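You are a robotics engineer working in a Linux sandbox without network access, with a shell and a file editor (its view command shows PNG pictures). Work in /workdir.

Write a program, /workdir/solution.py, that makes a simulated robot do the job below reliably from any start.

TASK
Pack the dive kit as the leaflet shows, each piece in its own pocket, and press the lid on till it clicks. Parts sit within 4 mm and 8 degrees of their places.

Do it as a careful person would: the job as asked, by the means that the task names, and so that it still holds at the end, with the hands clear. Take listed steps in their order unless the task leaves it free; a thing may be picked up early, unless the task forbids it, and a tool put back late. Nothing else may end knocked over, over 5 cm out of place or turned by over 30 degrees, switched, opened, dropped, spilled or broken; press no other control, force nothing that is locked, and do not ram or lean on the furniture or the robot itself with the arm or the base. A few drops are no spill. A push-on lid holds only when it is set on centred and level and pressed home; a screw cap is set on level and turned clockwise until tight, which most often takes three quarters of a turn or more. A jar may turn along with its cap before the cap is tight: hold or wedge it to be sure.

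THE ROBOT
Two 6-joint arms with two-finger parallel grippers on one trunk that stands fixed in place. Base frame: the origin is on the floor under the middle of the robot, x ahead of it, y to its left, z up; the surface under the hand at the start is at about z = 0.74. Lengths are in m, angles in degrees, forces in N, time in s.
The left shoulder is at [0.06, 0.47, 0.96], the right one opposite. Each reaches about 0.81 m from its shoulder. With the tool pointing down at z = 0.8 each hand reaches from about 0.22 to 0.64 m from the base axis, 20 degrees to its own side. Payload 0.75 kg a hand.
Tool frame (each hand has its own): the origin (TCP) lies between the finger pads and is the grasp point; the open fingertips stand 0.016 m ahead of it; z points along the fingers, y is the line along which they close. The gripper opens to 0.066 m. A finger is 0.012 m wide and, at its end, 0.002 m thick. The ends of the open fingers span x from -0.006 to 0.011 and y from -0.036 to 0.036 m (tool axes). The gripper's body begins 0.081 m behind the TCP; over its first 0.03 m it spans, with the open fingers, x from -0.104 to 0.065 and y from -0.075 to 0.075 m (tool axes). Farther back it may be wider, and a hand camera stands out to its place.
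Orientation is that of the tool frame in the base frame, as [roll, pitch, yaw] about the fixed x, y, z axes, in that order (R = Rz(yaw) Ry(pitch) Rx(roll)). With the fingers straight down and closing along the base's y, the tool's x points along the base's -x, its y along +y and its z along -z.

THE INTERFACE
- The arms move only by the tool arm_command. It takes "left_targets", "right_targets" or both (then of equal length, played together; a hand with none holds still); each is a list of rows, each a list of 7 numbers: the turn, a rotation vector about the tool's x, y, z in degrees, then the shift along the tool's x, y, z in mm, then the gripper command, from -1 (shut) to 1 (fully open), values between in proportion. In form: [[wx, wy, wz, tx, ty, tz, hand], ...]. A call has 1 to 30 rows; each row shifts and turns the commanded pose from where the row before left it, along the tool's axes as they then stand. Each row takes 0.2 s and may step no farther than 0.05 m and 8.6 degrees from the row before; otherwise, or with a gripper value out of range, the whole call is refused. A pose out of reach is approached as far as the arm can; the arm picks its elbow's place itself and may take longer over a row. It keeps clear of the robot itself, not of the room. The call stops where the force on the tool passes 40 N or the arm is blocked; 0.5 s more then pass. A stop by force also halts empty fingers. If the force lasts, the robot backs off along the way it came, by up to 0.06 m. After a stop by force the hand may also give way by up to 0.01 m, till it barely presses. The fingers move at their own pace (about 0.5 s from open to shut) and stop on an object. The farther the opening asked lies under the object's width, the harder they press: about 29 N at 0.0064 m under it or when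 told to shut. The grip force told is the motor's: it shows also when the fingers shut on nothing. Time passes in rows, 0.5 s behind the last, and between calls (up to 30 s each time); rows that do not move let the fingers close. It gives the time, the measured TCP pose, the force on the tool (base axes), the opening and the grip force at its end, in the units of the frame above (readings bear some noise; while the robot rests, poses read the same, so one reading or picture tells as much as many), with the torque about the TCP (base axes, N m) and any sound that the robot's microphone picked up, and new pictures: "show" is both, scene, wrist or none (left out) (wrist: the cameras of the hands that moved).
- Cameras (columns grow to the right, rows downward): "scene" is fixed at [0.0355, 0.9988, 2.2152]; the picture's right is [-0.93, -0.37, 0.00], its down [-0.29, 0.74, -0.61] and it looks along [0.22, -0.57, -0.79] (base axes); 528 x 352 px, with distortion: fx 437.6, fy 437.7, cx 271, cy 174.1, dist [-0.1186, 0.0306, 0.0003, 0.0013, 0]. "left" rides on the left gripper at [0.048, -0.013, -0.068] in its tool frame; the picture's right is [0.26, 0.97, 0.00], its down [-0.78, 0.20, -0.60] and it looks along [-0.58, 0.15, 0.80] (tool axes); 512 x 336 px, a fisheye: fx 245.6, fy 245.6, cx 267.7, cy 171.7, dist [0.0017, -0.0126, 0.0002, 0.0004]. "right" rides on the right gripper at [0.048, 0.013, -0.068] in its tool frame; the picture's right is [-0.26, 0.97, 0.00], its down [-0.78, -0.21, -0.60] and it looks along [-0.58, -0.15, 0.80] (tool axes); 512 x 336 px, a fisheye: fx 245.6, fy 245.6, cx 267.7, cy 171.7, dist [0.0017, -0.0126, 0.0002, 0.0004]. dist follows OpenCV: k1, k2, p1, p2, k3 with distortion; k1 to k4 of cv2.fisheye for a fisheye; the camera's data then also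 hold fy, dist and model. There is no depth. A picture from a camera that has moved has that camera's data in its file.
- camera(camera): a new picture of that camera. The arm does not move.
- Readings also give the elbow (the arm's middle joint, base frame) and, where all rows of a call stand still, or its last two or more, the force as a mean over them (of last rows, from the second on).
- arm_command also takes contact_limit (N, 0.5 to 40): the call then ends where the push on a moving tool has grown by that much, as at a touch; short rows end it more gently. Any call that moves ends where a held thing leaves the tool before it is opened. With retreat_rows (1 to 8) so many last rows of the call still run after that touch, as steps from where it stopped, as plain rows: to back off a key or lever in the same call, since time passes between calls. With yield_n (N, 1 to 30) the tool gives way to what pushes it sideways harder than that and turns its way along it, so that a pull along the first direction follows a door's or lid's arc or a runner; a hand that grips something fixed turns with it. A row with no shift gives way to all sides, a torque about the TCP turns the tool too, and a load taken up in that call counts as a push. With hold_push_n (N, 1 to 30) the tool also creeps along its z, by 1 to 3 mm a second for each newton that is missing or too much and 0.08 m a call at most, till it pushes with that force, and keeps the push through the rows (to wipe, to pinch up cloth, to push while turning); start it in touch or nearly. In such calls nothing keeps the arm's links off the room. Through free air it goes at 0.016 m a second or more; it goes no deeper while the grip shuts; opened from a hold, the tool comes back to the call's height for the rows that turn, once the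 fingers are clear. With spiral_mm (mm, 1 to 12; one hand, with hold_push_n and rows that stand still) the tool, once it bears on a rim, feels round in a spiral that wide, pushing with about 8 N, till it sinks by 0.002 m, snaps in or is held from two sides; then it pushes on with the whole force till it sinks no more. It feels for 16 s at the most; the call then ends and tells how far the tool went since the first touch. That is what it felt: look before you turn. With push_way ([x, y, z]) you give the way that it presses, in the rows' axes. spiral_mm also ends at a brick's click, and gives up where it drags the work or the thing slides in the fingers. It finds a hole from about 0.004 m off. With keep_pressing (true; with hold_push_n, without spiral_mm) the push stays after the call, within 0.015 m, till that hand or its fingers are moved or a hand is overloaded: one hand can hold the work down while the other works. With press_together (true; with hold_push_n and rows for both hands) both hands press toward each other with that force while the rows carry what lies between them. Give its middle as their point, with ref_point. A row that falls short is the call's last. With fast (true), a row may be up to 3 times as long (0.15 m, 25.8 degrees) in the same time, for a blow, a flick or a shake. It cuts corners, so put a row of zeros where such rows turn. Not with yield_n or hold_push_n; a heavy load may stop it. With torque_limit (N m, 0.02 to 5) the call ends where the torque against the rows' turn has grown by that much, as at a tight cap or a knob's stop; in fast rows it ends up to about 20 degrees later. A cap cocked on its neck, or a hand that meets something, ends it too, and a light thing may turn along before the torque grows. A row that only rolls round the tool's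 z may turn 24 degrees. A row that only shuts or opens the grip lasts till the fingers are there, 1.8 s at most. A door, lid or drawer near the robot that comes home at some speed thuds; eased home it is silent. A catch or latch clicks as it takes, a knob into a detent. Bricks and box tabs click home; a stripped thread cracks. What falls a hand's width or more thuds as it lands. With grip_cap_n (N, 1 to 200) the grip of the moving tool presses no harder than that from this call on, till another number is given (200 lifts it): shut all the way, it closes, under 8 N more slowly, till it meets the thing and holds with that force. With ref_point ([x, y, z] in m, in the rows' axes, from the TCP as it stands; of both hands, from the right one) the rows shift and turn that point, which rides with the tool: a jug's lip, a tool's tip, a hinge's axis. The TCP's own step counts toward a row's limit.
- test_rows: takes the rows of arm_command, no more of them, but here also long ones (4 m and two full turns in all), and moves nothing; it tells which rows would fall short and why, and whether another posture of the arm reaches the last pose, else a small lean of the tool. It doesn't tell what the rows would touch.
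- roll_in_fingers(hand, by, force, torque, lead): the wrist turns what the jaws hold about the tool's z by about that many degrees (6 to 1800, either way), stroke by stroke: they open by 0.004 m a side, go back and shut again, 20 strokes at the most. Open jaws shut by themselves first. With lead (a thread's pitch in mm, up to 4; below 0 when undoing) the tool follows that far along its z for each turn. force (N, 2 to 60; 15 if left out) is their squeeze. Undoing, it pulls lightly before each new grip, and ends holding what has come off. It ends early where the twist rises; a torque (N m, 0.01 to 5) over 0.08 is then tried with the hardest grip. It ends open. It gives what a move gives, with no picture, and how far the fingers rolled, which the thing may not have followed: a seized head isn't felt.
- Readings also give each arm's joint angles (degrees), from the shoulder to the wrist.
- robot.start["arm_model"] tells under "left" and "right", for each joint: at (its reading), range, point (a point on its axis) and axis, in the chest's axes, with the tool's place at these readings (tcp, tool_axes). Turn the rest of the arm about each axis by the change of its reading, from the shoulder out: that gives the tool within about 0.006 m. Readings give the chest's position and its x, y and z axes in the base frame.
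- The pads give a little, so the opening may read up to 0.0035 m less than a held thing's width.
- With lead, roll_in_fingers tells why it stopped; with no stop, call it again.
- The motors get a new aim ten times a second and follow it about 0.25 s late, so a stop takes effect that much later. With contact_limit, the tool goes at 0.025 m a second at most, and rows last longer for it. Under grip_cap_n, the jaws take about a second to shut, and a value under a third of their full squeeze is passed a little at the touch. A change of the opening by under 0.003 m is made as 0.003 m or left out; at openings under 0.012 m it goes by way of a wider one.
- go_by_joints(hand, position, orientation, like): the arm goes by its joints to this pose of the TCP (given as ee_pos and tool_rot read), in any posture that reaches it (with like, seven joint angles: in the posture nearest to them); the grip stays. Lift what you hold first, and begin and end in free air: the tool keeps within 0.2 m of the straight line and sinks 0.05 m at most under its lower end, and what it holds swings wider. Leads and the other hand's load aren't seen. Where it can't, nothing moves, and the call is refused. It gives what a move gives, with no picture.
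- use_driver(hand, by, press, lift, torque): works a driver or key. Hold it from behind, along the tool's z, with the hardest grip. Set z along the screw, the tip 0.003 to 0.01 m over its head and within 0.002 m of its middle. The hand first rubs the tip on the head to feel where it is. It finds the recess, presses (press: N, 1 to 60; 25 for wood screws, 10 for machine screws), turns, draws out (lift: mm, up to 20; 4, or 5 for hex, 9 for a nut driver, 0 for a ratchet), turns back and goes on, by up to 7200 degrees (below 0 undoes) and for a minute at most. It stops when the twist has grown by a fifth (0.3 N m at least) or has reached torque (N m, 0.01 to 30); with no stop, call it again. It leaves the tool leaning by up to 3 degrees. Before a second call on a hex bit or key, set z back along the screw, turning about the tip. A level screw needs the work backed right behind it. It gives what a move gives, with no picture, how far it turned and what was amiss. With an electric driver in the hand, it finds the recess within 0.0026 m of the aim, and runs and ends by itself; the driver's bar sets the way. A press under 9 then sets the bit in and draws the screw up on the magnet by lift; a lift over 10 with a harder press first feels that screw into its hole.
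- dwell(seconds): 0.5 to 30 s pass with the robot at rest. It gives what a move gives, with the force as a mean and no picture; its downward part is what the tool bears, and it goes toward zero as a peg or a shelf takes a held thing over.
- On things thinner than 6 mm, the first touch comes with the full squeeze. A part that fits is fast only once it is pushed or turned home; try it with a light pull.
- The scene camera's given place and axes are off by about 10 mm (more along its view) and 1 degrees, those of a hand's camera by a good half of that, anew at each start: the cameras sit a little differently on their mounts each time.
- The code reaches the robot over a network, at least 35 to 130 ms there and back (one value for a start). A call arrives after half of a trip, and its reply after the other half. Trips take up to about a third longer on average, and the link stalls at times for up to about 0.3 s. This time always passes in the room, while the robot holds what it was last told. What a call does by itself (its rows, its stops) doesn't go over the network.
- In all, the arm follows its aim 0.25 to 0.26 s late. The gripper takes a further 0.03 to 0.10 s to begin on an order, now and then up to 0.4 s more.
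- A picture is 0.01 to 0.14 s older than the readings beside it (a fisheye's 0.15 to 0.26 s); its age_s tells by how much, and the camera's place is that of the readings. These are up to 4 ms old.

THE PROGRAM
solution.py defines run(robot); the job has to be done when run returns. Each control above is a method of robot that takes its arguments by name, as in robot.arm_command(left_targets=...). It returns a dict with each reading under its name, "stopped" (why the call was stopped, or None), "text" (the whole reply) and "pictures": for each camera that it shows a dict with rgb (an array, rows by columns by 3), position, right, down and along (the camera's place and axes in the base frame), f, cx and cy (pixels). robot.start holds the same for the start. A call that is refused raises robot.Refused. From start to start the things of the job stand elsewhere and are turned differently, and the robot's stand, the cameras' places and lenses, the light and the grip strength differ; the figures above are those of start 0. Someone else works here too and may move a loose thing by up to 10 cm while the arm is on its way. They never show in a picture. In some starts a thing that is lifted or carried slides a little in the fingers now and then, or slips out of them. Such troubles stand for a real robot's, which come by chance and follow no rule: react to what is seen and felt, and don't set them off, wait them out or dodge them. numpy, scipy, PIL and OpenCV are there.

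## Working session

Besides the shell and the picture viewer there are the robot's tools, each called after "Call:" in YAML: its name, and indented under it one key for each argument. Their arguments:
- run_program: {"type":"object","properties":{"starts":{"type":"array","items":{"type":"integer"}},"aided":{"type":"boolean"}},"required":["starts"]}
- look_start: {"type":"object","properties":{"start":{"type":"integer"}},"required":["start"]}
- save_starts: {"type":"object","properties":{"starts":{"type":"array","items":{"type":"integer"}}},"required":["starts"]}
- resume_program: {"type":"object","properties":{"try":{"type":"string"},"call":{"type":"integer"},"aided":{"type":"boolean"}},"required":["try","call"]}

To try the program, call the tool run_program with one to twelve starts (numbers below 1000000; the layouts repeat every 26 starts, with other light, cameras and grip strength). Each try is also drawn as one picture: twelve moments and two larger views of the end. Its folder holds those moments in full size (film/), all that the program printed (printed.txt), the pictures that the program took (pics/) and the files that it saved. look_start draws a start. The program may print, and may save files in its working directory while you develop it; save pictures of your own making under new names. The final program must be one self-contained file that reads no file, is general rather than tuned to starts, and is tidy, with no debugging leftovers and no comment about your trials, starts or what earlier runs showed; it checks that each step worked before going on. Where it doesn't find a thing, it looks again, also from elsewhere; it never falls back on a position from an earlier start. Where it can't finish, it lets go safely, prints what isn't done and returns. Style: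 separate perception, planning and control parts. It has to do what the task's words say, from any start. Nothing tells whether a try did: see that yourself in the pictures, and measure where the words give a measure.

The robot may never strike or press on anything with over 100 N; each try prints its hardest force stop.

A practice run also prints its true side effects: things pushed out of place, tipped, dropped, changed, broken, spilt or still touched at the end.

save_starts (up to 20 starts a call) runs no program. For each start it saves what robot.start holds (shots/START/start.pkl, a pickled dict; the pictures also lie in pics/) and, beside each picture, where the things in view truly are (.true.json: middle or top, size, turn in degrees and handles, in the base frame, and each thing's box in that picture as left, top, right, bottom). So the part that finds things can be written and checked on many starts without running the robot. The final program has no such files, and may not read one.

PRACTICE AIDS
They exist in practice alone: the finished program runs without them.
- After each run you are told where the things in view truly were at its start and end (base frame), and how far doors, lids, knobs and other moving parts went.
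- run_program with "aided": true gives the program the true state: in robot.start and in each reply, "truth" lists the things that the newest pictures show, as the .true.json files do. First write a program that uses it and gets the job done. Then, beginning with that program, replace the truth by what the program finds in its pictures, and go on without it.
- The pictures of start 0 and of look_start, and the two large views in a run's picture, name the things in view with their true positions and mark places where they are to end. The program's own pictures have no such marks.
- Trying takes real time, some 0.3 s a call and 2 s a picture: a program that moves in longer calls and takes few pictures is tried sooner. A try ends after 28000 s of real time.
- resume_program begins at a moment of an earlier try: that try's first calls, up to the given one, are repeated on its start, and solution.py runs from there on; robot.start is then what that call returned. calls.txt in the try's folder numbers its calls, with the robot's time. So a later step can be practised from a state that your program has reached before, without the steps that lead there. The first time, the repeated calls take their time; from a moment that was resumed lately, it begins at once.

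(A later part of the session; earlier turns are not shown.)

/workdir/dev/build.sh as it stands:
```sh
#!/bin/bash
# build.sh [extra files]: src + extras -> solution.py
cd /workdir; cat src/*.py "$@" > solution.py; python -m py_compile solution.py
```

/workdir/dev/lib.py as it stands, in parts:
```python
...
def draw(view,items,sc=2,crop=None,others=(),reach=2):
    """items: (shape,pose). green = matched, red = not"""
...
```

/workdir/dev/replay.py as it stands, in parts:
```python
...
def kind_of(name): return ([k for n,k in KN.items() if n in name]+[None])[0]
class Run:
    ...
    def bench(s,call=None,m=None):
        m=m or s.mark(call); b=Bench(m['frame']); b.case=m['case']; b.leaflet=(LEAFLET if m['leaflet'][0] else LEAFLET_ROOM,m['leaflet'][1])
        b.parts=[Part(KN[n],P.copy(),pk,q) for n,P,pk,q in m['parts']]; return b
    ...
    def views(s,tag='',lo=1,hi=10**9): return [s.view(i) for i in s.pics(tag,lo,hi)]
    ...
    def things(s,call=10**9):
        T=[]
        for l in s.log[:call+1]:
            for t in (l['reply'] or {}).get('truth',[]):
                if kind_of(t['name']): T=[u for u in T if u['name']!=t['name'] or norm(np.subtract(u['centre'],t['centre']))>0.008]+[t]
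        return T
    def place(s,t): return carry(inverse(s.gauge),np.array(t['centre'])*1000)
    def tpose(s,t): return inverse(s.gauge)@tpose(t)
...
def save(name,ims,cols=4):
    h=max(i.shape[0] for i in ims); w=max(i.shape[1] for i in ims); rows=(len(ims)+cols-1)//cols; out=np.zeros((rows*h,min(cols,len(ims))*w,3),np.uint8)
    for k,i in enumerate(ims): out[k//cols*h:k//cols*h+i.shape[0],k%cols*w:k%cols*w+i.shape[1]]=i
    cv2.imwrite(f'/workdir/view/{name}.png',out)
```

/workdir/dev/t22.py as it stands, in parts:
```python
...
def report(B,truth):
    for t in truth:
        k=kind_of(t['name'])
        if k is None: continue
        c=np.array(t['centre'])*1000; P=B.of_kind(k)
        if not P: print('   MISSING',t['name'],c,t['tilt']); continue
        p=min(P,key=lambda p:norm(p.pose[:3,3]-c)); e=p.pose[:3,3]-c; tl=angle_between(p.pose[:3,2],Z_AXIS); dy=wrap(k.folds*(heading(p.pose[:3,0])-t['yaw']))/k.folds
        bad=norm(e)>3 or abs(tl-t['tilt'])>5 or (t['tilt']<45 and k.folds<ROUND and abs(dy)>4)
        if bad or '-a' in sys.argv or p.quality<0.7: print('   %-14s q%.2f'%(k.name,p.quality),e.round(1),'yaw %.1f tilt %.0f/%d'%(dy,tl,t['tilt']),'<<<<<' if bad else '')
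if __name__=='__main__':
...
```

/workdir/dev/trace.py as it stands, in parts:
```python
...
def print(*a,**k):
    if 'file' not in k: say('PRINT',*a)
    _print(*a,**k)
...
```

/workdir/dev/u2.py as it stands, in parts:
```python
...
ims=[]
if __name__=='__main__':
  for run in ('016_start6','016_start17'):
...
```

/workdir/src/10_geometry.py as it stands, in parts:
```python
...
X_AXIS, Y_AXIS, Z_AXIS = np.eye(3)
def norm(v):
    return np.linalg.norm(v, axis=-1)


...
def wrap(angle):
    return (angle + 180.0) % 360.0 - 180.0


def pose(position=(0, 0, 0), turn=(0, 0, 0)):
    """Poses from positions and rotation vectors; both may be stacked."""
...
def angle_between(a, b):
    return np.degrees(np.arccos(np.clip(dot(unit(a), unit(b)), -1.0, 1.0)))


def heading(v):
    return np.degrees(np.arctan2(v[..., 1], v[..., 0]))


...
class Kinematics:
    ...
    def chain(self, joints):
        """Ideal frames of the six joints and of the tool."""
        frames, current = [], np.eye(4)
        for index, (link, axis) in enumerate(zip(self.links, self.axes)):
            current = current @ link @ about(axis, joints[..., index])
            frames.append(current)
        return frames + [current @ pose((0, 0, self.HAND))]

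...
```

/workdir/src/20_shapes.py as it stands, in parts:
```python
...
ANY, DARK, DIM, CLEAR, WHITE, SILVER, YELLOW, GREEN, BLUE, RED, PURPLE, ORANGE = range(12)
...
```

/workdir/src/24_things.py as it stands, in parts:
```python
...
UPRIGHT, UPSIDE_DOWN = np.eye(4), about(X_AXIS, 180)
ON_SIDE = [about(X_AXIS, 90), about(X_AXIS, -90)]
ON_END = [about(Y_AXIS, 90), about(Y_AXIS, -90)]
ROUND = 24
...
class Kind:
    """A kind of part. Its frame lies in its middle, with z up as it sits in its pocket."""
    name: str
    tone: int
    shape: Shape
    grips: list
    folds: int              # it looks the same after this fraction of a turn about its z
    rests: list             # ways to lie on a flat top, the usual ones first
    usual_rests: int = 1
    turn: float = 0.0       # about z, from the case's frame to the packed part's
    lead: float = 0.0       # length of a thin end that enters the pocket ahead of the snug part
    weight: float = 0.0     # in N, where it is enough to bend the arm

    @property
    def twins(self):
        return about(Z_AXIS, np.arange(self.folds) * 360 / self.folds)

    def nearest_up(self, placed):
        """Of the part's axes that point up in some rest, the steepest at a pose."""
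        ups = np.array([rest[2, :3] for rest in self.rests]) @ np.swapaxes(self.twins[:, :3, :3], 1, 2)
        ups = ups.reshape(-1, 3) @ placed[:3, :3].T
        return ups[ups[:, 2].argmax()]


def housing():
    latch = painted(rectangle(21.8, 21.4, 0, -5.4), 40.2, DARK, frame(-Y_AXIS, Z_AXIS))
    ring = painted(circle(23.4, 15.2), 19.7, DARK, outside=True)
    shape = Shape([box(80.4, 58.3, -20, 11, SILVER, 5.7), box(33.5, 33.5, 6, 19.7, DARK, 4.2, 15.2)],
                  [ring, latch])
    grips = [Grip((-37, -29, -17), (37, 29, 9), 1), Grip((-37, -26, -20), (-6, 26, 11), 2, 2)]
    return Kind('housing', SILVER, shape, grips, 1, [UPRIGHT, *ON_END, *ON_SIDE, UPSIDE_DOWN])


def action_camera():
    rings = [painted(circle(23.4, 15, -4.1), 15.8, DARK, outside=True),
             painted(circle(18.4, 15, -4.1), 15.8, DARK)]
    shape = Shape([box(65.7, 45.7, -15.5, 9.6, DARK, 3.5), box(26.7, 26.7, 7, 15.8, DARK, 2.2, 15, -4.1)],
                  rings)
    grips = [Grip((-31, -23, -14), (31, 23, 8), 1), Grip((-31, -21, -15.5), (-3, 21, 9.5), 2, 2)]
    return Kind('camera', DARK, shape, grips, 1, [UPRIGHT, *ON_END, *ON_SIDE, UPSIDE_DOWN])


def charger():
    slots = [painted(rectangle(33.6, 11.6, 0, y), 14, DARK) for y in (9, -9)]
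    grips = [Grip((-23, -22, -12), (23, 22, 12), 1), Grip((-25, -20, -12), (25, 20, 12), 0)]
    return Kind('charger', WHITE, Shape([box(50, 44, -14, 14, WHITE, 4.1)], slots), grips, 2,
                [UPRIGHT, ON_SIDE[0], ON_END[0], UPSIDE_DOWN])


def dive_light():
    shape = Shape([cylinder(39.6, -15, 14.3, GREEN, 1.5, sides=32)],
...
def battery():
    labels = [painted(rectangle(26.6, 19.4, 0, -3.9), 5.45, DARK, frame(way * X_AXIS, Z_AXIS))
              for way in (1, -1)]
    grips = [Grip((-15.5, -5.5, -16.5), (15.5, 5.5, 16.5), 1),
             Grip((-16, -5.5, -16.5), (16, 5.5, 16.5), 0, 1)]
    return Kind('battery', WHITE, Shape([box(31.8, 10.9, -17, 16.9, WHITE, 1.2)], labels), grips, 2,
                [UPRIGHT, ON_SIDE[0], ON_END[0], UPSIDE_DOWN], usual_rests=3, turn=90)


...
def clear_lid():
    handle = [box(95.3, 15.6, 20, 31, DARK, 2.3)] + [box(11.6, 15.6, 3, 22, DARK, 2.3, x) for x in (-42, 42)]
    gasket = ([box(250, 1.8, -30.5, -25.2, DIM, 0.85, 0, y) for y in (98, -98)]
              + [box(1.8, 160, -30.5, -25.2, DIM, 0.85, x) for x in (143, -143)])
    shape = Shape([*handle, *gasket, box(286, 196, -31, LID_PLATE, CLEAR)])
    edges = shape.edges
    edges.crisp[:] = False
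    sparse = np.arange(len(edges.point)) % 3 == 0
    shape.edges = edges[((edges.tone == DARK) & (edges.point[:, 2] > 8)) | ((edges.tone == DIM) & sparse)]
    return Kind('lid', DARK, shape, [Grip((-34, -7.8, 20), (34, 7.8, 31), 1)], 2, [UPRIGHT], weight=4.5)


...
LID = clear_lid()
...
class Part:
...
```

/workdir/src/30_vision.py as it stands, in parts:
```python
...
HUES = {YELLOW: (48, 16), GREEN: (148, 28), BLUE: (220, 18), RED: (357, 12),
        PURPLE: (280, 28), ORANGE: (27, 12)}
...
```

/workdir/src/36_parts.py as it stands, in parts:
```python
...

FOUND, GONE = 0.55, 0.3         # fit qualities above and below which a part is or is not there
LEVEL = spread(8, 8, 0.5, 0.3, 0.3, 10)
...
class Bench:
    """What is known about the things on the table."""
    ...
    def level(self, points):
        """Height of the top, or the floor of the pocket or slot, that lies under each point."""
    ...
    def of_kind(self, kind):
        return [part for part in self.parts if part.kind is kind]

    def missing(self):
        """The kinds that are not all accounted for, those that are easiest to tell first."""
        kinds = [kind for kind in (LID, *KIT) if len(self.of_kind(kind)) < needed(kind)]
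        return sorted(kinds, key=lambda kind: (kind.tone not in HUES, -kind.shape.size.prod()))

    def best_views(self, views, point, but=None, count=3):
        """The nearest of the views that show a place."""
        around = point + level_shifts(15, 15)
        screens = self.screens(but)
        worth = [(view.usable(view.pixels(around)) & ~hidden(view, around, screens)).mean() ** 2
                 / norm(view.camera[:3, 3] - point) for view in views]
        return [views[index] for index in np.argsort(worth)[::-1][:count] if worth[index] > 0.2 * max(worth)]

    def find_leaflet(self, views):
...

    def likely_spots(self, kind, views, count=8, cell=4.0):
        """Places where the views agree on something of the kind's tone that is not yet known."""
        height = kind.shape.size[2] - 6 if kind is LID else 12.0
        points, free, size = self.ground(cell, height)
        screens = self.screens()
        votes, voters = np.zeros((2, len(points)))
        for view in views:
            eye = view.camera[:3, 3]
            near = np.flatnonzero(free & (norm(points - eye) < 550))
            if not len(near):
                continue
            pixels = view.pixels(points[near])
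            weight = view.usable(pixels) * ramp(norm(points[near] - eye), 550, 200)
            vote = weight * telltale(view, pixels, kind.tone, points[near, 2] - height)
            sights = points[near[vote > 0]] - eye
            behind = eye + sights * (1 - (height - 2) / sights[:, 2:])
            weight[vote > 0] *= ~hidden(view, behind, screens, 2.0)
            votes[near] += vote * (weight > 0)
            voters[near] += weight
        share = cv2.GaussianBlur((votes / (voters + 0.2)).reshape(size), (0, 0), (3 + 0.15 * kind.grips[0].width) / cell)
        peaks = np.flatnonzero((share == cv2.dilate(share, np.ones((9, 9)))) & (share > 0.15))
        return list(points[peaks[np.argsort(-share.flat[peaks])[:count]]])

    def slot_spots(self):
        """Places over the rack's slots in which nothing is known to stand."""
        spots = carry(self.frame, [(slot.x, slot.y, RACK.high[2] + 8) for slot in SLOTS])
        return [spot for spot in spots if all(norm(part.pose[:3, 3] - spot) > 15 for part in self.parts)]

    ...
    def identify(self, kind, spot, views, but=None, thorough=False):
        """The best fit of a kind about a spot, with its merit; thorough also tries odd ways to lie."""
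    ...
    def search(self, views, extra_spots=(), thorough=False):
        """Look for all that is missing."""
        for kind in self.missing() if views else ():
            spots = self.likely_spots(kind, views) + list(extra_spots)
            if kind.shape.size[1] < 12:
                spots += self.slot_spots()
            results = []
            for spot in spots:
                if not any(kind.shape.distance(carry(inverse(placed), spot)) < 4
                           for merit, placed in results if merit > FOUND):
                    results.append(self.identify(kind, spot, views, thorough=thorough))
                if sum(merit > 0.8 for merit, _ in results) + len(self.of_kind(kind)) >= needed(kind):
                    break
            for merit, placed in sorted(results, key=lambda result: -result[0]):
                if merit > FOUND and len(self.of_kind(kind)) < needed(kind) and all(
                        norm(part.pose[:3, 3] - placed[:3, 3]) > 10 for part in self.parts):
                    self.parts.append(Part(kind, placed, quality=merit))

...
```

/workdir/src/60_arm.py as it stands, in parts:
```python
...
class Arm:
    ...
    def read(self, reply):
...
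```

```bash
cd /workdir; python - <<'EOF'
p='src/36_parts.py'; s=open(p).read()
s=s.replace('''    def likely_spots(self, kind, views, count=8, cell=4.0):
        """Places where the views agree on something of the kind's tone that is not yet known."""
        height = kind.shape.size[2] - 6 if kind is LID else 12.0
''','''    def likely_spots(self, kind, views, height, count=6, cell=4.0):
        """Places at a height where the views agree on something of the kind's tone that is not yet known."""
''')
s=s.replace("return list(points[peaks[np.argsort(-share.flat[peaks])[:count]]])","return [(share.flat[peak], points[peak]) for peak in peaks[np.argsort(-share.flat[peaks])[:count]]]")
open(p,'w').write(s)
EOF
cd dev; cat > sets.py <<'EOF'
from replay import *
def datasets(runs=(),old=True):
    """name, bench with all true parts (roughly), views, truth list with 'p'"""
    if old:
      for s,d in views().items():
        B=Bench(d['casepose']); B.find_leaflet(d['case']); T=[dict(t,p=np.array(t['centre'])*1000) for t in d['truth'] if kind_of(t['name'])]
        yield str(s),B,d['survey']+d['lid']+d['case'],T
    for run in runs:
        R=Run(run); hi=[m['call'] for m in R.marks if m['label']=='search'][0]; B=R.bench(hi); B.parts=[]
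        yield run,B,R.views('survey',hi=hi)+R.views('sight_case'),[dict(t,p=R.place(t)) for t in R.things(hi)]
EOF
cat > u4.py <<'EOF'
from sets import *
for name,B,V,T in datasets(['016_start6','016_start17']):
    print(name)
    for k in B.missing():
        tt=[t for t in T if kind_of(t['name']) is k]
        if k.tone not in HUES:
          for h in (12,20,k.shape.size[2]-4):
            S=B.likely_spots(k,V,h,12); out=[]
            for t in tt:
                d=[norm((s-t['p'])[:2]) for _,s in S]; i=[j for j,x in enumerate(d) if x<max(20,0.6*min(k.shape.extent,60))]
                out.append('#%d %.2f d%.0f'%(i[0],S[i[0]][0],d[i[0]]) if i else 'slot' if B.level(t['p'][None])[0]>749 else 'NONE')
            false=[v for v,s in S if all(norm((s-t['p'])[:2])>45 for t in tt)]
            print('   %-8s h%.0f'%(k.name,h),out,'false',np.array(false[:3]))
        for t in tt:
            m,P=B.identify(k,t['p'],V); B.parts.append(Part(k,P))
EOF
python u4.py
```

```text
0
   lid      h12 ['NONE'] false [0.9  0.88 0.83]
   lid      h20 ['NONE'] false [0.88 0.84 0.83]
   lid      h58 ['NONE'] false [0.82 0.8  0.57]
   housing  h12 ['#3 0.61 d23'] false [0.82 0.72 0.66]
   housing  h20 ['#3 0.61 d26'] false [0.82 0.8  0.58]
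   housing  h36 ['#1 0.72 d14'] false [0.75 0.7  0.59]
   camera   h12 ['#0 0.80 d21'] false [0.73 0.61 0.4 ]
   camera   h20 ['#0 0.78 d10'] false [0.65 0.59 0.47]
   camera   h27 ['#0 0.79 d9'] false [0.57 0.56 0.56]
   charger  h12 ['#0 0.77 d10'] false [0.75 0.63 0.49]
   charger  h20 ['#0 0.84 d4'] false [0.67 0.61 0.48]
   charger  h24 ['#0 0.81 d8'] false [0.61 0.59 0.52]
   screw    h12 ['#1 0.78 d3', '#0 0.85 d12'] false [0.49 0.44 0.39]
   screw    h20 ['#1 0.77 d12', '#0 0.78 d16'] false [0.58 0.38 0.34]
   screw    h40 ['NONE', 'NONE'] false [0.73 0.67 0.51]
   battery  h12 ['#0 0.67 d8', 'slot', 'slot'] false [0.61 0.58 0.58]
   battery  h20 ['#0 0.70 d6', 'slot', 'slot'] false [0.65 0.51 0.51]
   battery  h30 ['#1 0.69 d4', 'slot', 'slot'] false [0.76 0.64 0.62]
9
   lid      h12 ['NONE'] false [0.89 0.88 0.86]
   lid      h20 ['NONE'] false [0.93 0.87 0.87]
   lid      h58 ['#0 0.92 d23'] false [0.51 0.49 0.48]
   housing  h12 ['NONE'] false [0.83 0.67 0.59]
   housing  h20 ['NONE'] false [0.84 0.66 0.57]
   housing  h36 ['#1 0.69 d11'] false [0.78 0.64 0.47]
   camera   h12 ['#0 0.82 d17'] false [0.67 0.63 0.39]
   camera   h20 ['#0 0.84 d12'] false [0.66 0.58 0.39]
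   camera   h27 ['#0 0.83 d18'] false [0.61 0.5  0.39]
   charger  h12 ['#0 0.70 d8'] false [0.69 0.65 0.6 ]
   charger  h20 ['#0 0.70 d4'] false [0.67 0.61 0.52]
   charger  h24 ['#0 0.69 d12'] false [0.65 0.58 0.52]
   screw    h12 ['#1 0.80 d11', '#0 0.83 d14'] false [0.56 0.33 0.32]
   screw    h20 ['#1 0.77 d15', 'NONE'] false [0.44 0.38 0.35]
   screw    h40 ['#1 0.47 d19', 'NONE'] false [0.47 0.4  0.4 ]
   battery  h12 ['#0 0.76 d8', 'slot', 'slot'] false [0.75 0.68 0.65]
   battery  h20 ['#1 0.59 d18', 'slot', 'slot'] false [0.65 0.58 0.53]
   battery  h30 ['NONE', 'slot', 'slot'] false [0.56 0.52 0.5 ]
13
   lid      h12 ['NONE'] false [0.91 0.88 0.87]
   lid      h20 ['NONE'] false [0.9  0.88 0.82]
   lid      h58 ['#1 0.91 d31'] false [0.94 0.69 0.69]
   housing  h12 ['#3 0.57 d23'] false [0.86 0.79 0.71]
   housing  h20 ['#5 0.56 d27'] false [0.86 0.81 0.7 ]
   housing  h36 ['#2 0.78 d13'] false [0.85 0.79 0.74]
   camera   h12 ['#0 0.87 d10'] false [0.79 0.62 0.57]
   camera   h20 ['#0 0.87 d14'] false [0.77 0.65 0.56]
   camera   h27 ['#0 0.87 d14'] false [0.72 0.72 0.46]
   charger  h12 ['#0 0.83 d9'] false [0.8  0.66 0.64]
   charger  h20 ['#0 0.85 d9'] false [0.78 0.66 0.63]
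   charger  h24 ['#0 0.86 d6'] false [0.76 0.7  0.63]
   screw    h12 ['#0 0.89 d16', '#1 0.80 d13'] false [0.73 0.65 0.62]
   screw    h20 ['#0 0.87 d15', '#2 0.74 d16'] false [0.75 0.67 0.6 ]
   screw    h40 ['#1 0.66 d9', 'NONE'] false [0.84 0.54 0.52]
   battery  h12 ['#0 0.85 d6', '#1 0.84 d7', '#2 0.76 d14'] false [0.75 0.68 0.68]
   battery  h20 ['#0 0.83 d7', '#3 0.70 d13', '#4 0.70 d19'] false [0.81 0.78 0.68]
   battery  h30 ['#1 0.77 d2', '#2 0.67 d18', '#4 0.66 d13'] false [0.81 0.64 0.6 ]
016_start6
   lid      h12 ['NONE'] false [0.94 0.93 0.93]
   lid      h20 ['NONE'] false [0.95 0.93 0.89]
   lid      h58 ['#0 0.87 d12'] false [0.69 0.68 0.65]
   housing  h12 ['#11 0.38 d30'] false [0.9  0.68 0.65]
   housing  h20 ['NONE'] false [0.9  0.74 0.62]
   housing  h36 ['#1 0.73 d17'] false [0.81 0.71 0.55]
   camera   h12 ['#0 0.90 d17'] false [0.72 0.67 0.58]
   camera   h20 ['#0 0.90 d21'] false [0.64 0.62 0.58]
   camera   h27 ['#0 0.89 d11'] false [0.59 0.49 0.48]
   charger  h12 ['#2 0.72 d13'] false [0.74 0.73 0.64]
   charger  h20 ['#0 0.79 d7'] false [0.7  0.67 0.59]
   charger  h24 ['#0 0.75 d4'] false [0.66 0.62 0.62]
   screw    h12 ['#0 0.88 d13', '#1 0.86 d15'] false [0.71 0.63 0.57]
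   screw    h20 ['#1 0.79 d15', '#0 0.80 d10'] false [0.65 0.57 0.56]
   screw    h40 ['NONE', 'NONE'] false [0.6  0.6  0.51]
   battery  h12 ['#3 0.71 d8', '#0 0.83 d12', 'slot'] false [0.75 0.74 0.7 ]
   battery  h20 ['#1 0.70 d9', 'NONE', 'slot'] false [0.68 0.67 0.66]
   battery  h30 ['#2 0.64 d5', 'NONE', 'slot'] false [0.66 0.6  0.59]
016_start17
   lid      h12 ['NONE'] false [0.92 0.91 0.88]
   lid      h20 ['NONE'] false [0.91 0.91 0.88]
   lid      h58 ['#0 0.88 d18'] false [0.71 0.64 0.62]
   housing  h12 ['#5 0.63 d11'] false [0.89 0.7  0.69]
   housing  h20 ['#1 0.70 d2'] false [0.87 0.7  0.67]
   housing  h36 ['#0 0.74 d15'] false [0.72 0.71 0.57]
   camera   h12 ['#0 0.89 d17'] false [0.74 0.71 0.68]
   camera   h20 ['#0 0.87 d13'] false [0.72 0.67 0.59]
   camera   h27 ['#0 0.82 d11'] false [0.62 0.59 0.56]
   charger  h12 ['NONE'] false [0.77 0.74 0.69]
   charger  h20 ['#1 0.74 d9'] false [0.74 0.69 0.58]
   charger  h24 ['#0 0.76 d3'] false [0.7  0.63 0.59]
   screw    h12 ['#1 0.84 d15', '#0 0.87 d15'] false [0.77 0.72 0.61]
   screw    h20 ['#1 0.79 d15', '#0 0.86 d14'] false [0.64 0.64 0.62]
   screw    h40 ['#7 0.37 d14', 'NONE'] false [0.65 0.58 0.58]
   battery  h12 ['#0 0.86 d8', 'slot', '#2 0.78 d8'] false [0.8  0.69 0.69]
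   battery  h20 ['#0 0.74 d12', 'slot', '#7 0.61 d14'] false [0.73 0.69 0.67]
   battery  h30 ['#0 0.76 d4', 'slot', '#8 0.49 d16'] false [0.66 0.65 0.63]
```

```bash
cd /workdir; python - <<'EOF'
p='src/36_parts.py'; s=open(p).read()
s=s.replace("return [(share.flat[peak], points[peak]) for peak in peaks[np.argsort(-share.flat[peaks])[:count]]]","return list(points[peaks[np.argsort(-share.flat[peaks])[:count]]])")
s=s.replace("views, height, count=6, cell=4.0","views, height, count=8, cell=4.0")
s=s.replace('''            spots = self.likely_spots(kind, views) + list(extra_spots)
            if kind.shape.size[1] < 12:
                spots += self.slot_spots()
''','''            ranked = itertools.zip_longest(*(self.likely_spots(kind, views, height) for height in kind.probes))
            spots = [spot for spot in itertools.chain(*ranked) if spot is not None][:12]
            spots = [*extra_spots, *(self.slot_spots() if kind.shape.size[1] < 12 else ()), *spots]
''')
s=s.replace("if sum(merit > 0.8 for merit, _ in results)","if sum(merit > SURE for merit, _ in results)")
s=s.replace("FOUND, GONE = 0.55, 0.3         # fit qualities above and below which a part is or is not there","SURE, FOUND, GONE = 0.72, 0.55, 0.3     # fit qualities at which a part is there, likely there, or not")
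open(p,'w').write(s)
p='src/24_things.py'; s=open(p).read()
s=s.replace('''    weight: float = 0.0 ''','''    probes: tuple = (12,)   # heights over a top at which it tells best from the shadows there
    weight: float = 0.0 ''')
s=s.replace("return Kind('housing', SILVER, shape, grips, 1, [UPRIGHT, *ON_END, *ON_SIDE, UPSIDE_DOWN])","return Kind('housing', SILVER, shape, grips, 1, [UPRIGHT, *ON_END, *ON_SIDE, UPSIDE_DOWN],\n                probes=(36, 20))")
s=s.replace("return Kind('camera', DARK, shape, grips, 1, [UPRIGHT, *ON_END, *ON_SIDE, UPSIDE_DOWN])","return Kind('camera', DARK, shape, grips, 1, [UPRIGHT, *ON_END, *ON_SIDE, UPSIDE_DOWN], probes=(20,))")
s=s.replace('''grips, 2,
                [UPRIGHT, ON_SIDE[0], ON_END[0], UPSIDE_DOWN])


def dive_light''','''grips, 2,
                [UPRIGHT, ON_SIDE[0], ON_END[0], UPSIDE_DOWN], probes=(22,))


def dive_light''')
s=s.replace("usual_rests=3, turn=90)","usual_rests=3, turn=90, probes=(12, 30))")
s=s.replace("2, [UPRIGHT], weight=4.5)","2, [UPRIGHT],\n                probes=(58,), weight=4.5)")
open(p,'w').write(s)
EOF
cd dev; cat > u5.py <<'EOF'
from sets import *
def report(B,T):
    for t in T:
        k=kind_of(t['name']); P=B.of_kind(k)
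        if not P: print('   MISSING',t['name'],t['p'],t['tilt']); continue
        p=min(P,key=lambda p:norm(p.pose[:3,3]-t['p'])); e=p.pose[:3,3]-t['p']; tl=angle_between(p.pose[:3,2],Z_AXIS); dy=wrap(k.folds*(heading(p.pose[:3,0])-t['yaw']))/k.folds
        bad=norm(e)>3 or abs(tl-t['tilt'])>5 or (t['tilt']<45 and k.folds<ROUND and abs(dy)>4)
        if bad or p.quality<0.7: print('   %-14s q%.2f'%(k.name,p.quality),e.round(1),'yaw %.1f tilt %.0f/%d'%(dy,tl,t['tilt']),'<<<<<' if bad else '')
if __name__=='__main__':
  for name,B,V,T in datasets([a for a in sys.argv[1:] if a[0]!='-'],'-n' not in sys.argv):
    t=time.time(); B.search(V); print(name,'%.0fs'%(time.time()-t),[k.name for k in B.missing()]); report(B,T)
EOF
python u5.py 016_start6 016_start17; cd ..; dev/build.sh dev/trace.py
```

```text
0 58s []
   battery        q0.70 [ 0.8 -0.1 -0.2] yaw 0.3 tilt 0/0 
   screw          q0.90 [0.1 1.1 0.4] yaw 1.4 tilt 175/180 <<<<<
   lid            q0.59 [ 19.7 -22.7  -0.1] yaw 0.1 tilt 0/0 <<<<<
9 56s []
   battery        q0.70 [ 0.5 -0.4  0.9] yaw -0.2 tilt 90/90 
13 50s []
   housing        q0.70 [-0.2 -0.1  0.4] yaw 0.3 tilt 0/0 
   battery        q0.69 [ 0.4 -1.1 -0.2] yaw 78.2 tilt 90/90 
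016_start6 42s []
   battery        q0.67 [0.8 0.3 0.2] yaw -0.1 tilt 0/0 
   battery        q0.65 [ 0.6  0.4 -0.1] yaw -0.3 tilt 0/0 
016_start17 40s []
   battery        q0.68 [0.9 0.3 0.9] yaw 0.5 tilt 90/90 
```

```bash
cd /workdir/dev; cat > u6.py <<'EOF'
from sets import *
for name,B,V,T in datasets():
    t=[t for t in T if 'lid' in t['name']][0]; S=B.likely_spots(LID,V,58); print(t['p'],[s.round(0).tolist() for s in S[:4]])
    for s in S[:4]+[t['p']]:
        m,P=B.identify(LID,s,V); print(round(m,2),None if P is None else P[:3,3]-t['p'])
    m,P=B.identify(LID,S[0],V); bv=B.best_views(V,S[0]); save('a',[draw(v,[(LID.shape,P)],1) for v in bv]+[draw(v,[(LID.shape,tpose(t))],1) for v in bv],3)
    break
EOF
python u6.py
```

```text
[475. 325. 779.] [[295.0, 268.0, 798.0], [295.0, 4.0, 798.0], [507.0, 304.0, 806.0], [391.0, -548.0, 798.0]]
-0.06 [-232.59  -41.69  -12.91]
0.1 [-227.43 -367.98   -0.13]
0.59 [ 19.65 -22.74  -0.15]
-0.04 [ -35.82 -886.31   -8.48]
0.92 [ 19.61 -22.73  -0.17]
```

View /workdir/view/a.png

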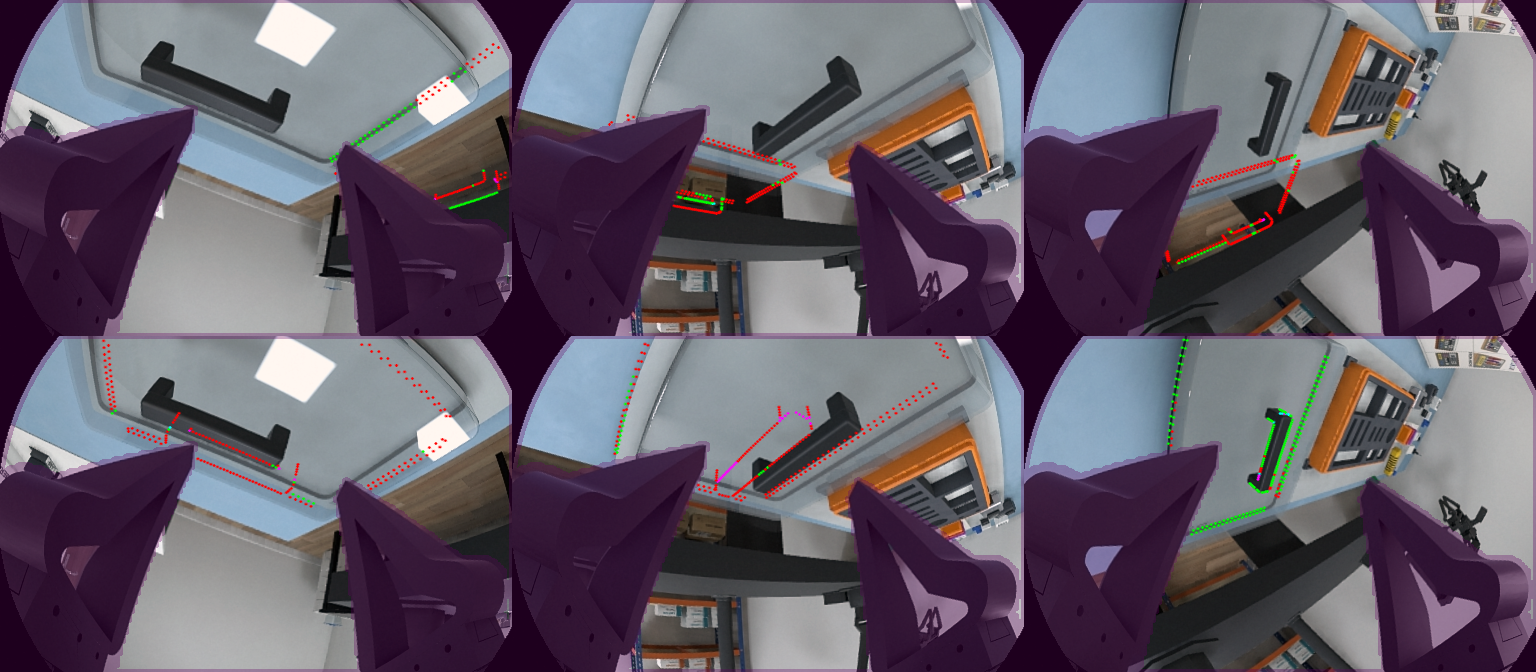

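Call:
run_program:
  starts: [27]
  aided: true

```text
start 27: the program ran to its end; ended at 4637 s after 1309 calls; force stops 0; side effects: none; picture: runs/017_start27/film.png
truly, at the start (base frame, m): silver housing middle [0.701, -0.397, 0.764], turned 42.0 degrees; kit camera middle [0.496, -0.542, 0.755], turned -170.0 degrees; twin charger middle [0.587, -0.387, 0.762], turned -49.0 degrees; yellow float middle [0.352, -0.225, 0.762], turned 159.0 degrees; green dive light middle [0.684, -0.247, 0.755], turned -178.0 degrees; blue buckle middle [0.417, -0.528, 0.753], turned 102.0 degrees; blue buckle middle [0.353, -0.352, 0.761], turned 132.0 degrees; red filter middle [0.5, -0.21, 0.774], turned 0.0 degrees; purple filter middle [0.5, -0.24, 0.774], turned 0.0 degrees; orange filter middle [0.5, -0.18, 0.774], turned 0.0 degrees; white battery middle [0.65, -0.48, 0.757], turned 166.0 degrees; white battery middle [0.5, -0.315, 0.769], turned 0.0 degrees; white battery middle [0.5, -0.345, 0.769], turned 0.0 degrees; black knob screw middle [0.471, -0.407, 0.761], turned 17.0 degrees; black knob screw middle [0.576, -0.29, 0.761], turned 71.0 degrees; clear case lid middle [0.476, 0.349, 0.779], turned 35.0 degrees
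truly, at the end (base frame, m): silver housing middle [0.561, 0.117, 0.786], turned -91.0 degrees; kit camera middle [0.56, 0.033, 0.789], turned -90.0 degrees; twin charger middle [0.56, -0.035, 0.788], turned 89.0 degrees; yellow float middle [0.445, 0.098, 0.787], turned -90.0 degrees; green dive light middle [0.497, -0.059, 0.787], turned 155.0 degrees; blue buckle middle [0.445, -0.06, 0.79], turned -90.0 degrees; blue buckle middle [0.445, -0.001, 0.79], turned -90.0 degrees; red filter middle [0.496, 0.144, 0.782], turned -180.0 degrees; purple filter middle [0.496, 0.116, 0.782], turned 0.0 degrees; orange filter middle [0.497, 0.087, 0.782], turned 0.0 degrees; white battery middle [0.497, -0.005, 0.786], turned 180.0 degrees; white battery middle [0.497, 0.052, 0.786], turned 0.0 degrees; white battery middle [0.497, 0.022, 0.786], turned 180.0 degrees; black knob screw middle [0.54, -0.088, 0.783], turned 180.0 degrees; black knob screw middle [0.579, -0.088, 0.784], turned 176.0 degrees; clear case lid middle [0.476, 0.349, 0.779], turned 35.0 degrees
Setback: stopped in row 2 (right hand): the arm was blocked (forearm on something outside); the commanded pose is now the measured one
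Setback: no hand can take the battery
Setback: no hand can take the battery
Setback: no hand can take the battery
Setback: no hand can take the battery
Setback: the battery cannot be found
Setback: the battery cannot be found
Setback: the battery cannot be found
Setback: the battery cannot be found
Setback: the battery cannot be found
Setback: the battery cannot be found
Setback: the battery cannot be found
Setback: the battery cannot be found
Setback: the battery cannot be found
Setback: the battery is not where it was
Not packed: buckle
The lid is not on.
```

```bash
cd /workdir; wc -l runs/017_start27/trace.txt; head -175 runs/017_start27/trace.txt | cut -c1-190
```

```text
684 runs/017_start27/trace.txt
   9 find_case q0.91 2.2s [514.8  14.7 794. ]
  22 find_case q0.95 1.7s [504.6  25.2 788.3]
  32 ready 8s [10, 10] case [510.9  38.9 788. ] gauge [-0.9 -8.9  0.   0.   0.  -1.1] [array([-0.7, -0.6, -0.2, -1.6,  2.8, -0.6]), array([ 2.1,  0.1, -0.5, -3.5, -2.8, -4.4])]
  32 leaflet True [  2 238 -48] 5
  46 search 48s 30 views {'thorough': False} missing []
  46    found float 0.79 [ 255 -158  -26] err[0.1 0.5 0.1] yaw-0.0 tilt0/0
  46    found light 0.67 [278 175 -33] err[ 1.2 -1.1 -0. ] yaw0.0 tilt0/0
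  46    found buckle 0.83 [ 382 -155  -27] err[ 1.9 -0.5  0.2] yaw0.7 tilt0/0
  46    found buckle 0.80 [560 -91 -35] err[ 1.7 -1.7  0.4] yaw-0.8 tilt0/0
  46    found red filter 0.79 [240 -10 -14] err[0.1 0.3 0.1] yaw-0.5 tilt0/0
  46    found purple filter 0.87 [271  -9 -15] err[ 1.4 -0.8 -0.5] yaw-0.5 tilt0/0
  46    found orange filter 0.93 [210 -10 -14] err[0.  0.  0.1] yaw-0.5 tilt0/0
  46    found lid 0.92 [-320  -34   -9] err[-0.2  1.2  0.3] yaw-0.4 tilt0/0
  46    found housing 0.71 [429 193 -24] err[ 2.2 -1.5 -0. ] yaw-0.0 tilt5/6
  46    found camera 0.80 [573 -13 -32] err[ 1.1 -1.5  1. ] yaw0.7 tilt0/0
  46    found charger 0.76 [418  78 -25] err[ 1.4 -0.8  0.8] yaw-0.2 tilt0/0
  46    found screw 0.86 [320  69 -28] err[ 2.9 -0.2 -0.7] yaw0.0 tilt90/90
  46    found screw 0.79 [439 -37 -27] err[ 1.6 -2.2 -0.2] yaw0.0 tilt90/90
  46    found battery 0.73 [346 -10 -19] err[ 0.  -0.7 -0.1] yaw0.4 tilt0/0
  46    found battery 0.65 [511 142 -31] err[ 1.8 -1.3 -0.5] yaw-0.3 tilt0/0
  46    found battery 0.57 [395 -31  -4] err[-21.5 -19.6  15.4] yaw6.5 tilt67/0 <<<
  46 == housing
  48   seen True 0.55 7s [429 192 -22] err[ 1.3 -2.   1.9] yaw-0.1 tilt6/6 <<<
  48   pick right w58 tilt29 margin9 tip [ 0.  0. -4.] 
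  52   confirm True err[ 1.6 -1.7 -0.1] yaw0.1 tilt7/6
  59     hand q0.82 shown0.88 SLID w-0.2 [0.2 0.2 2.6 1.2 3.8 1.1] err[ 3.2 -0.9 -2.9] yaw0.2 tilt4/7 <<<
  59   to [ 180 -146  -20] tilt0/31
  63     hand q0.68 shown0.88  w-0.2 [ 0.2 -0.3 -0.1 -0.4 -0.2  0.3] err[ 0.  -1.6 -2. ] yaw-0.6 tilt1/4
  67     lower left -0.1 [ 1.1  0.7  0.1  0.1 -0.1  0.1]
  72   seen True 0.83 1s [ 179 -148  -19] err[-0.3  0.5  1.3] yaw0.3 tilt0/0
  72   pick left w58 tilt35 margin9 tip [0. 0. 2.] 
  76   confirm True err[-0.3 -0.8  0.1] yaw2.8 tilt1/0
  85     hand q0.87 shown0.88  w-0.2 [ 0.7  0.4 -1.1 -1.2  0.5  1.7] err[-0.6 -0.5  1.5] yaw0.2 tilt1/0
  85   to [-88  50   4] tilt0/35
  89     hand q0.82 shown0.88  w-0.2 [ 1.   0.1 -1.3 -1.   0.6  1.7] err[-0.1  0.6  0.9] yaw-0.2 tilt0/1
  99     lower left 0.9 [ 0.6  0.7 -0.9  0.1  0.   0.4]
  99     insert True (0, 0, 0)
 102   seat housing True q0.98 off [ 0.8 -0.   1. ] err[-0.2 -0.   1. ] yaw-0.1 tilt1/0
 102   done cpu 14s clock 336 real 322
 102 == camera
 105   seen True 0.95 0s [574 -13 -31] err[ 1.4 -2.1  1.9] yaw0.5 tilt0/0 <<<
 105 FORGET battery [395 -31  -4] err[-21.5 -19.6  15.4] yaw6.5 tilt67/0 <<<
 105 search 11s 2 views {} missing []
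 105    found battery 0.65 [385 -29  -7] err[-19.2 -10.1  11.8] yaw88.9 tilt9/0 <<<
 105   pick right w46 tilt10 margin26 tip [ 0.  0. -3.] 
 107   confirm True err[ 1.1 -1.6  1.3] yaw0.5 tilt0/0
 114     hand q0.96 shown0.87  w-0.5 [-0.3 -0.1  0.2  0.  -0.1  0.1] err[ 1.3 -1.6  0.3] yaw-0.5 tilt0/0
 114   to [ 180 -146  -24] tilt0/10
 116     hand q0.93 shown0.87  w-0.5 [-0.2 -0.6 -0.6  0.2 -0.3  0.1] err[-0.   0.1  0.7] yaw0.0 tilt0/1
 121     lower left 1.4 [-1.2 -1.6 -1.4 -0.1  0.4 -0.1]
 126   seen True 0.68 1s [ 179 -146  -24] err[ 0.1 -0.2  0.6] yaw0.2 tilt0/0
 126   pick left w46 tilt40 margin9 tip [0. 0. 1.] 
 130   confirm True err[ 0.3 -0.5  1.3] yaw0.1 tilt0/0
 137     hand q0.96 shown0.83  w-0.5 [ 0.2  0.2 -0.1  0.1  0.2 -0.1] err[-0.4 -0.   1. ] yaw-0.1 tilt1/1
 137   to [-4 50  4] tilt0/40
 141     hand q0.78 shown0.83  w-0.5 [ 0.3  0.2 -0.5  0.3  0.1 -0.3] err[-0.9 -0.1  0.3] yaw0.3 tilt1/1
 151     unsettled [ 1.4 -0.   1.9 -0.2 -0.4  0.1]
 154     lower left -0.0 [ 1.1  0.2  0.  -0.  -0.   0.3]
 154     insert True (0, 0, 0)
 157   seat camera True q0.77 off [-0.5 -0.3  0.4] err[ 0.5 -0.3  0.9] yaw0.4 tilt1/0
 157   done cpu 17s clock 466 real 452
 157 == charger
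 160   seen True 0.58 2s [418  81 -26] err[ 3.5 -1.5 -0. ] yaw-0.7 tilt180/0 <<<
 160 FORGET battery [385 -29  -7] err[-19.2 -10.1  11.8] yaw88.9 tilt9/0 <<<
 160 search 1s 2 views {} missing []
 160    found battery 0.72 [378  -8 -19] err[ 2.  -2.6  0.1] yaw0.1 tilt0/0 <<<
 160   pick right w44 tilt30 margin23 tip [ 9. -0. -2.] 
 162 STOPPED stopped in row 2 (right hand): the arm was blocked (forearm on something outside); the commanded pose is now the measured one
 162 PRINT Setback: stopped in row 2 (right hand): the arm was blocked (forearm on something outside); the commanded pose is now the measured one
 164 recovered; holding False
 167   seen True 0.90 0s [419  78 -25] err[ 1.5 -1.6  0.8] yaw-0.3 tilt180/0 <<<
 167   pick right w44 tilt40 margin24 tip [ 9.  0. -5.] 
 169   confirm True err[ 1.7 -1.2  0.8] yaw-0.5 tilt180/0 <<<
 177     hand q0.79 shown0.81  w-1.1 [-0.1 -0.  -0.2 -0.  -0.5 -0.1] err[ 1.1 -0.3  1. ] yaw-0.2 tilt179/0 <<<
 177   to [ 310 -100  -15] tilt90/49
 180     hand q0.76 shown0.91 SLID w-1.1 [ 1.5 -0.1 15.4 -0.3 19.7 -0.3] err[  3.6 -13.2  -8.4] yaw0.0 tilt70/90 <<<
 180   to [  60 -146  -15] tilt90/30
 182     hand q0.72 shown0.97  w-1.1 [ 0.2  0.8 -0.3  1.2 -0.4  0.3] err[ -8.3   4.4 -12.8] yaw0.0 tilt91/69 <<<
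 188     lower left -1.9 [-1.4 -1.2  1.9 -0.2  0.4  0. ]
 193   seen True 0.86 1s [  66 -130  -14] err[0.  0.1 0.7] yaw0.0 tilt90/90
 193   pick right w44 tilt40 margin8 tip [-13.   0.   2.] 
 195   confirm True err[-0.7  0.1 -0.1] yaw0.0 tilt93/90
 202     hand q0.78 shown0.80 SLID w-1.1 [ 0.5 -0.1  2.1  0.1  3.8 -0. ] err[-2.5  1.2 -1. ] yaw0.0 tilt97/90 <<<
 202   to [64 50  6] tilt0/54
 205     hand q0.42 shown0.83  w-1.1 [-0.3 -0.1 -0.4  0.1 -1.1 -0. ] err[-0.5  1.1 -2.4] yaw0.2 tilt1/6 <<<
 217     unsettled [-0.7  0.4  2.5  0.6  0.   0.2]
 220     lower left -2.8 [-0.3 -0.3  2.8 -0.  -0.  -0.1]
 220     insert True (0, 0, 0)
 223   seat charger True q0.89 off [-0.2 -0.4  0.3] err[-0.2 -0.4  0.3] yaw-0.1 tilt0/0
 223   done cpu 67s clock 649 real 659
 223 == light
 225   seen True 0.74 0s [278 174 -32] err[ 0.4 -1.2  0.8] yaw0.0 tilt0/0
 225   pick right w40 tilt30 margin10 tip [0. 0. 9.] 
 227   confirm True err[ 0.2 -1.   0.5] yaw0.0 tilt0/0
 235     hand q0.87 shown0.86  w-1.7 [-0.2 -0.1  0.2  0.1 -0.3 -0.1] err[ 0.7 -0.5 -0. ] yaw0.0 tilt0/0
 235   to [ 88 -14  -1] tilt0/30
 237     hand q0.70 shown0.87  w-1.7 [-1.2  0.2 -0.3  0.  -0.3 -0. ] err[ 0.2 -0.2  0.8] yaw0.0 tilt0/0
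 253     lower left 1.0 [-1.3 -1.2 -1.  -0.1  0.6  0.1]
 253     insert True (0, 0, 0)
 256   seat light True q0.87 off [0.9 0.3 0.3] err[-0.1 -0.7  0.3] yaw0.0 tilt0/0
 256   done cpu 2s clock 704 real 711
 256 == buckle
 258   seen True 0.93 0s [ 383 -156  -27] err[ 1.4 -0.7  0.2] yaw-0.1 tilt0/0
 258   pick right w16 tilt15 margin24 tip [0.  0.  5.8] 
 260   confirm True err[ 1.3 -0.6  0.6] yaw-0.1 tilt0/0
 268     hand q0.91 shown0.60  w-0.7 [ 0.3 -0.2 -0.1 -0.1  0.2 -0.3] err[ 1.3 -1.1  1.1] yaw0.1 tilt1/1
 268   to [ 30 -66   2] tilt0/15
 271     hand q0.89 shown0.60  w-0.7 [ 0.3 -0.3 -0.5 -0.1  0.1 -0.1] err[-0.6 -0.7  0.4] yaw-0.8 tilt0/0
 283     lower left 1.0 [-0.5 -0.9 -1.  -0.1  0.1  0.1]
 283     insert True (0, 0, 0)
 286   seat buckle True q0.75 off [-1.4  0.4  0. ] err[-2.4 -0.6  0. ] yaw0.1 tilt1/0
 286   done cpu 7s clock 762 real 773
 286 == buckle
 288   seen True 0.85 0s [560 -91 -34] err[ 1.9 -2.   1.3] yaw-0.9 tilt0/0 <<<
 288   pick right w16 tilt0 margin31 tip [0.  0.  5.8] 
 290   confirm True err[ 1.5 -2.4  1.3] yaw-0.4 tilt0/0 <<<
 298     hand q0.91 shown0.77  w-0.7 [ 0.  -0.   0.2 -0.4  0.   0.2] err[ 0.9 -2.6  0.8] yaw-0.6 tilt1/1
 298   to [ 90 -66   2] tilt0/0
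 301     hand q0.82 shown0.79  w-0.7 [ 0.  -0.  -0.9 -0.7 -0.1 -0.1] err[-0.9 -1.2 -0.9] yaw-0.2 tilt1/0
 313     unsettled [ 0.1  1.9 -0.9  0.4 -0.3  0.3]
 319     lower left 1.4 [-1.7 -1.  -1.4 -0.3  0.3  0.1]
 319     insert True (0, 0, 0)
 322   seat buckle True q0.87 off [-1.2  0.6  0.1] err[-2.2 -0.4  0.1] yaw-0.1 tilt1/0
 322   done cpu 7s clock 828 real 841
 322 == float
 324   seen True 0.81 1s [ 255 -158  -25] err[0.5 0.3 0.9] yaw0.3 tilt0/0
 324   pick right w28 tilt45 margin22 tip [0. 0. 4.] 
 326   confirm True err[0.  1.3 0.9] yaw0.3 tilt0/0
 333     hand q0.76 shown0.68  w-0.9 [ 0.2  0.8  0.  -0.7 -0.2 -0.4] err[0.2 1.5 0.8] yaw1.1 tilt1/1
 333   to [-68 -66   5] tilt0/45
 336     hand q0.79 shown0.67  w-0.9 [ 0.6  0.9 -0.2 -0.6 -0.  -0.1] err[-2.1 -1.1  0.4] yaw0.5 tilt1/1
 345     lower left 5.7 [-0.  -0.5 -5.7 -0.3 -0.1  0. ]
 345     insert False (0, 0, 0)
 345   to [-68 -66   5] tilt0/45
 347     hand q0.65 shown0.65  w-0.9 [ 0.1  0.4 -0.1 -0.6 -0.8  0.2] err[-1.9 -1.4  0.2] yaw0.2 tilt1/1
 357     unsettled [ 0.9 -0.5  0.5 -0.3 -0.3 -0.3]
 359     lower left -1.1 [ 0.7  1.   1.1  0.2 -0.5 -0.1]
 359     insert True (0, 0, 0)
 362   seat float True q0.84 off [ 0.5 -0.1  0.4] err[-0.5 -1.1  0.4] yaw0.4 tilt0/0
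 362   done cpu 6s clock 891 real 907
 362 == red filter
 364   seen True 0.93 0s [241 -10 -14] err[ 0.3 -0.8  0.2] yaw-0.2 tilt0/0
 364   pick right w10 tilt0 margin24 tip [0. 0. 7.] 
 366   confirm True err[ 0.3 -0.7  0.1] yaw-0.2 tilt0/0
 373     hand q0.88 shown0.55  w-1.1 [-0.   0.2 -0.1 -1.5  0.4  0.1] err[ 0.2  0.3 -0.2] yaw0.2 tilt1/1
 373   to [  30 -146  -18] tilt0/1
 375     hand q0.90 shown0.55  w-1.1 [ 0.1  0.1  0.  -0.8  0.   0.2] err[-1.2 -0.3  0.3] yaw-0.3 tilt1/1
 380     lower left 0.1 [-0.1  0.3 -0.1 -0.1 -0.2 -0.1]
 385   seen True 0.87 0s [  29 -146  -18] err[-0.7  1.5  0.3] yaw-0.3 tilt0/0
 385   pick left w10 tilt0 margin17 tip [ 0.  0. 11.] 
 388   confirm True err[-0.1  0.3  0.3] yaw0.2 tilt0/0
 396     hand q0.86 shown0.54  w-1.1 [ 0.2  0.3  0.  -0.5  0.2  0. ] err[0.1 0.2 0.8] yaw0.0 tilt1/1
 396   to [-115  -14   -6] tilt0/0
 398     hand q0.91 shown0.56  w-1.1 [ 0.3  0.  -0.2  0.2  0.2  0.4] err[-0.4 -0.  -0.2] yaw-0.5 tilt0/0
 407     unsettled [ 2.  -1.6  2.1 -0.4 -0.3  0. ]
 415     lower left 0.2 [ 0.5 -0.8 -0.2 -0.4 -0.2  0.1]
 415     insert True (0, 0, 0)
 418   seat red filter True q0.88 off [-0.3  0.6  0.6] err[-0.2 -0.4  0.6] yaw0.1 tilt1/0
 418   done cpu 7s clock 987 real 1001
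 418 == purple filter
 421   seen True 0.86 0s [271 -10 -14] err[ 1.1 -0.8 -0.1] yaw0.5 tilt0/0
 421   pick right w10 tilt0 margin27 tip [0. 0. 7.] 
 423   confirm True err[ 1.  -1.1 -0.2] yaw0.3 tilt0/0
 430     hand q0.78 shown0.54  w-1.1 [ 0.2  0.2 -0.  -1.1  0.1 -0. ] err[ 0.5  0.2 -0.5] yaw0.1 tilt1/1
 430   to [  30 -146  -18] tilt0/0
 432     hand q0.69 shown0.54  w-1.1 [ 0.3  0.1  0.  -0.6 -0.1 -0. ] err[-0.9  0.  -0.7] yaw-0.0 tilt1/1
 438     lower left -0.2 [-0.8 -1.3  0.2 -0.5  0.4  0. ]
 443   seen True 0.87 0s [  27 -145  -17] err[-1.1  0.8  0.5] yaw-0.7 tilt0/0
 443   pick left w10 tilt0 margin18 tip [ 0.  0. 11.] 
 446   confirm True err[-1.  -0.1  0.4] yaw-0.1 tilt2/0
 455     hand q0.69 shown0.55  w-1.1 [ 0.1 -0.1 -0.2  1.2 -0.2  0.1] err[-1.1  0.4 -0.3] yaw-0.3 tilt1/0
 455   to [-87 -14  -6] tilt0/0
 457     hand q0.84 shown0.55  w-1.1 [ 0.1 -0.5 -0.1  1.7  0.1  0.3] err[ 0.3  0.3 -1.2] yaw-0.3 tilt2/1
 472     lower left -0.3 [ 0.3  0.2  0.3  0.1 -0.1 -0. ]
 472     insert True (0, 0, 0)
```

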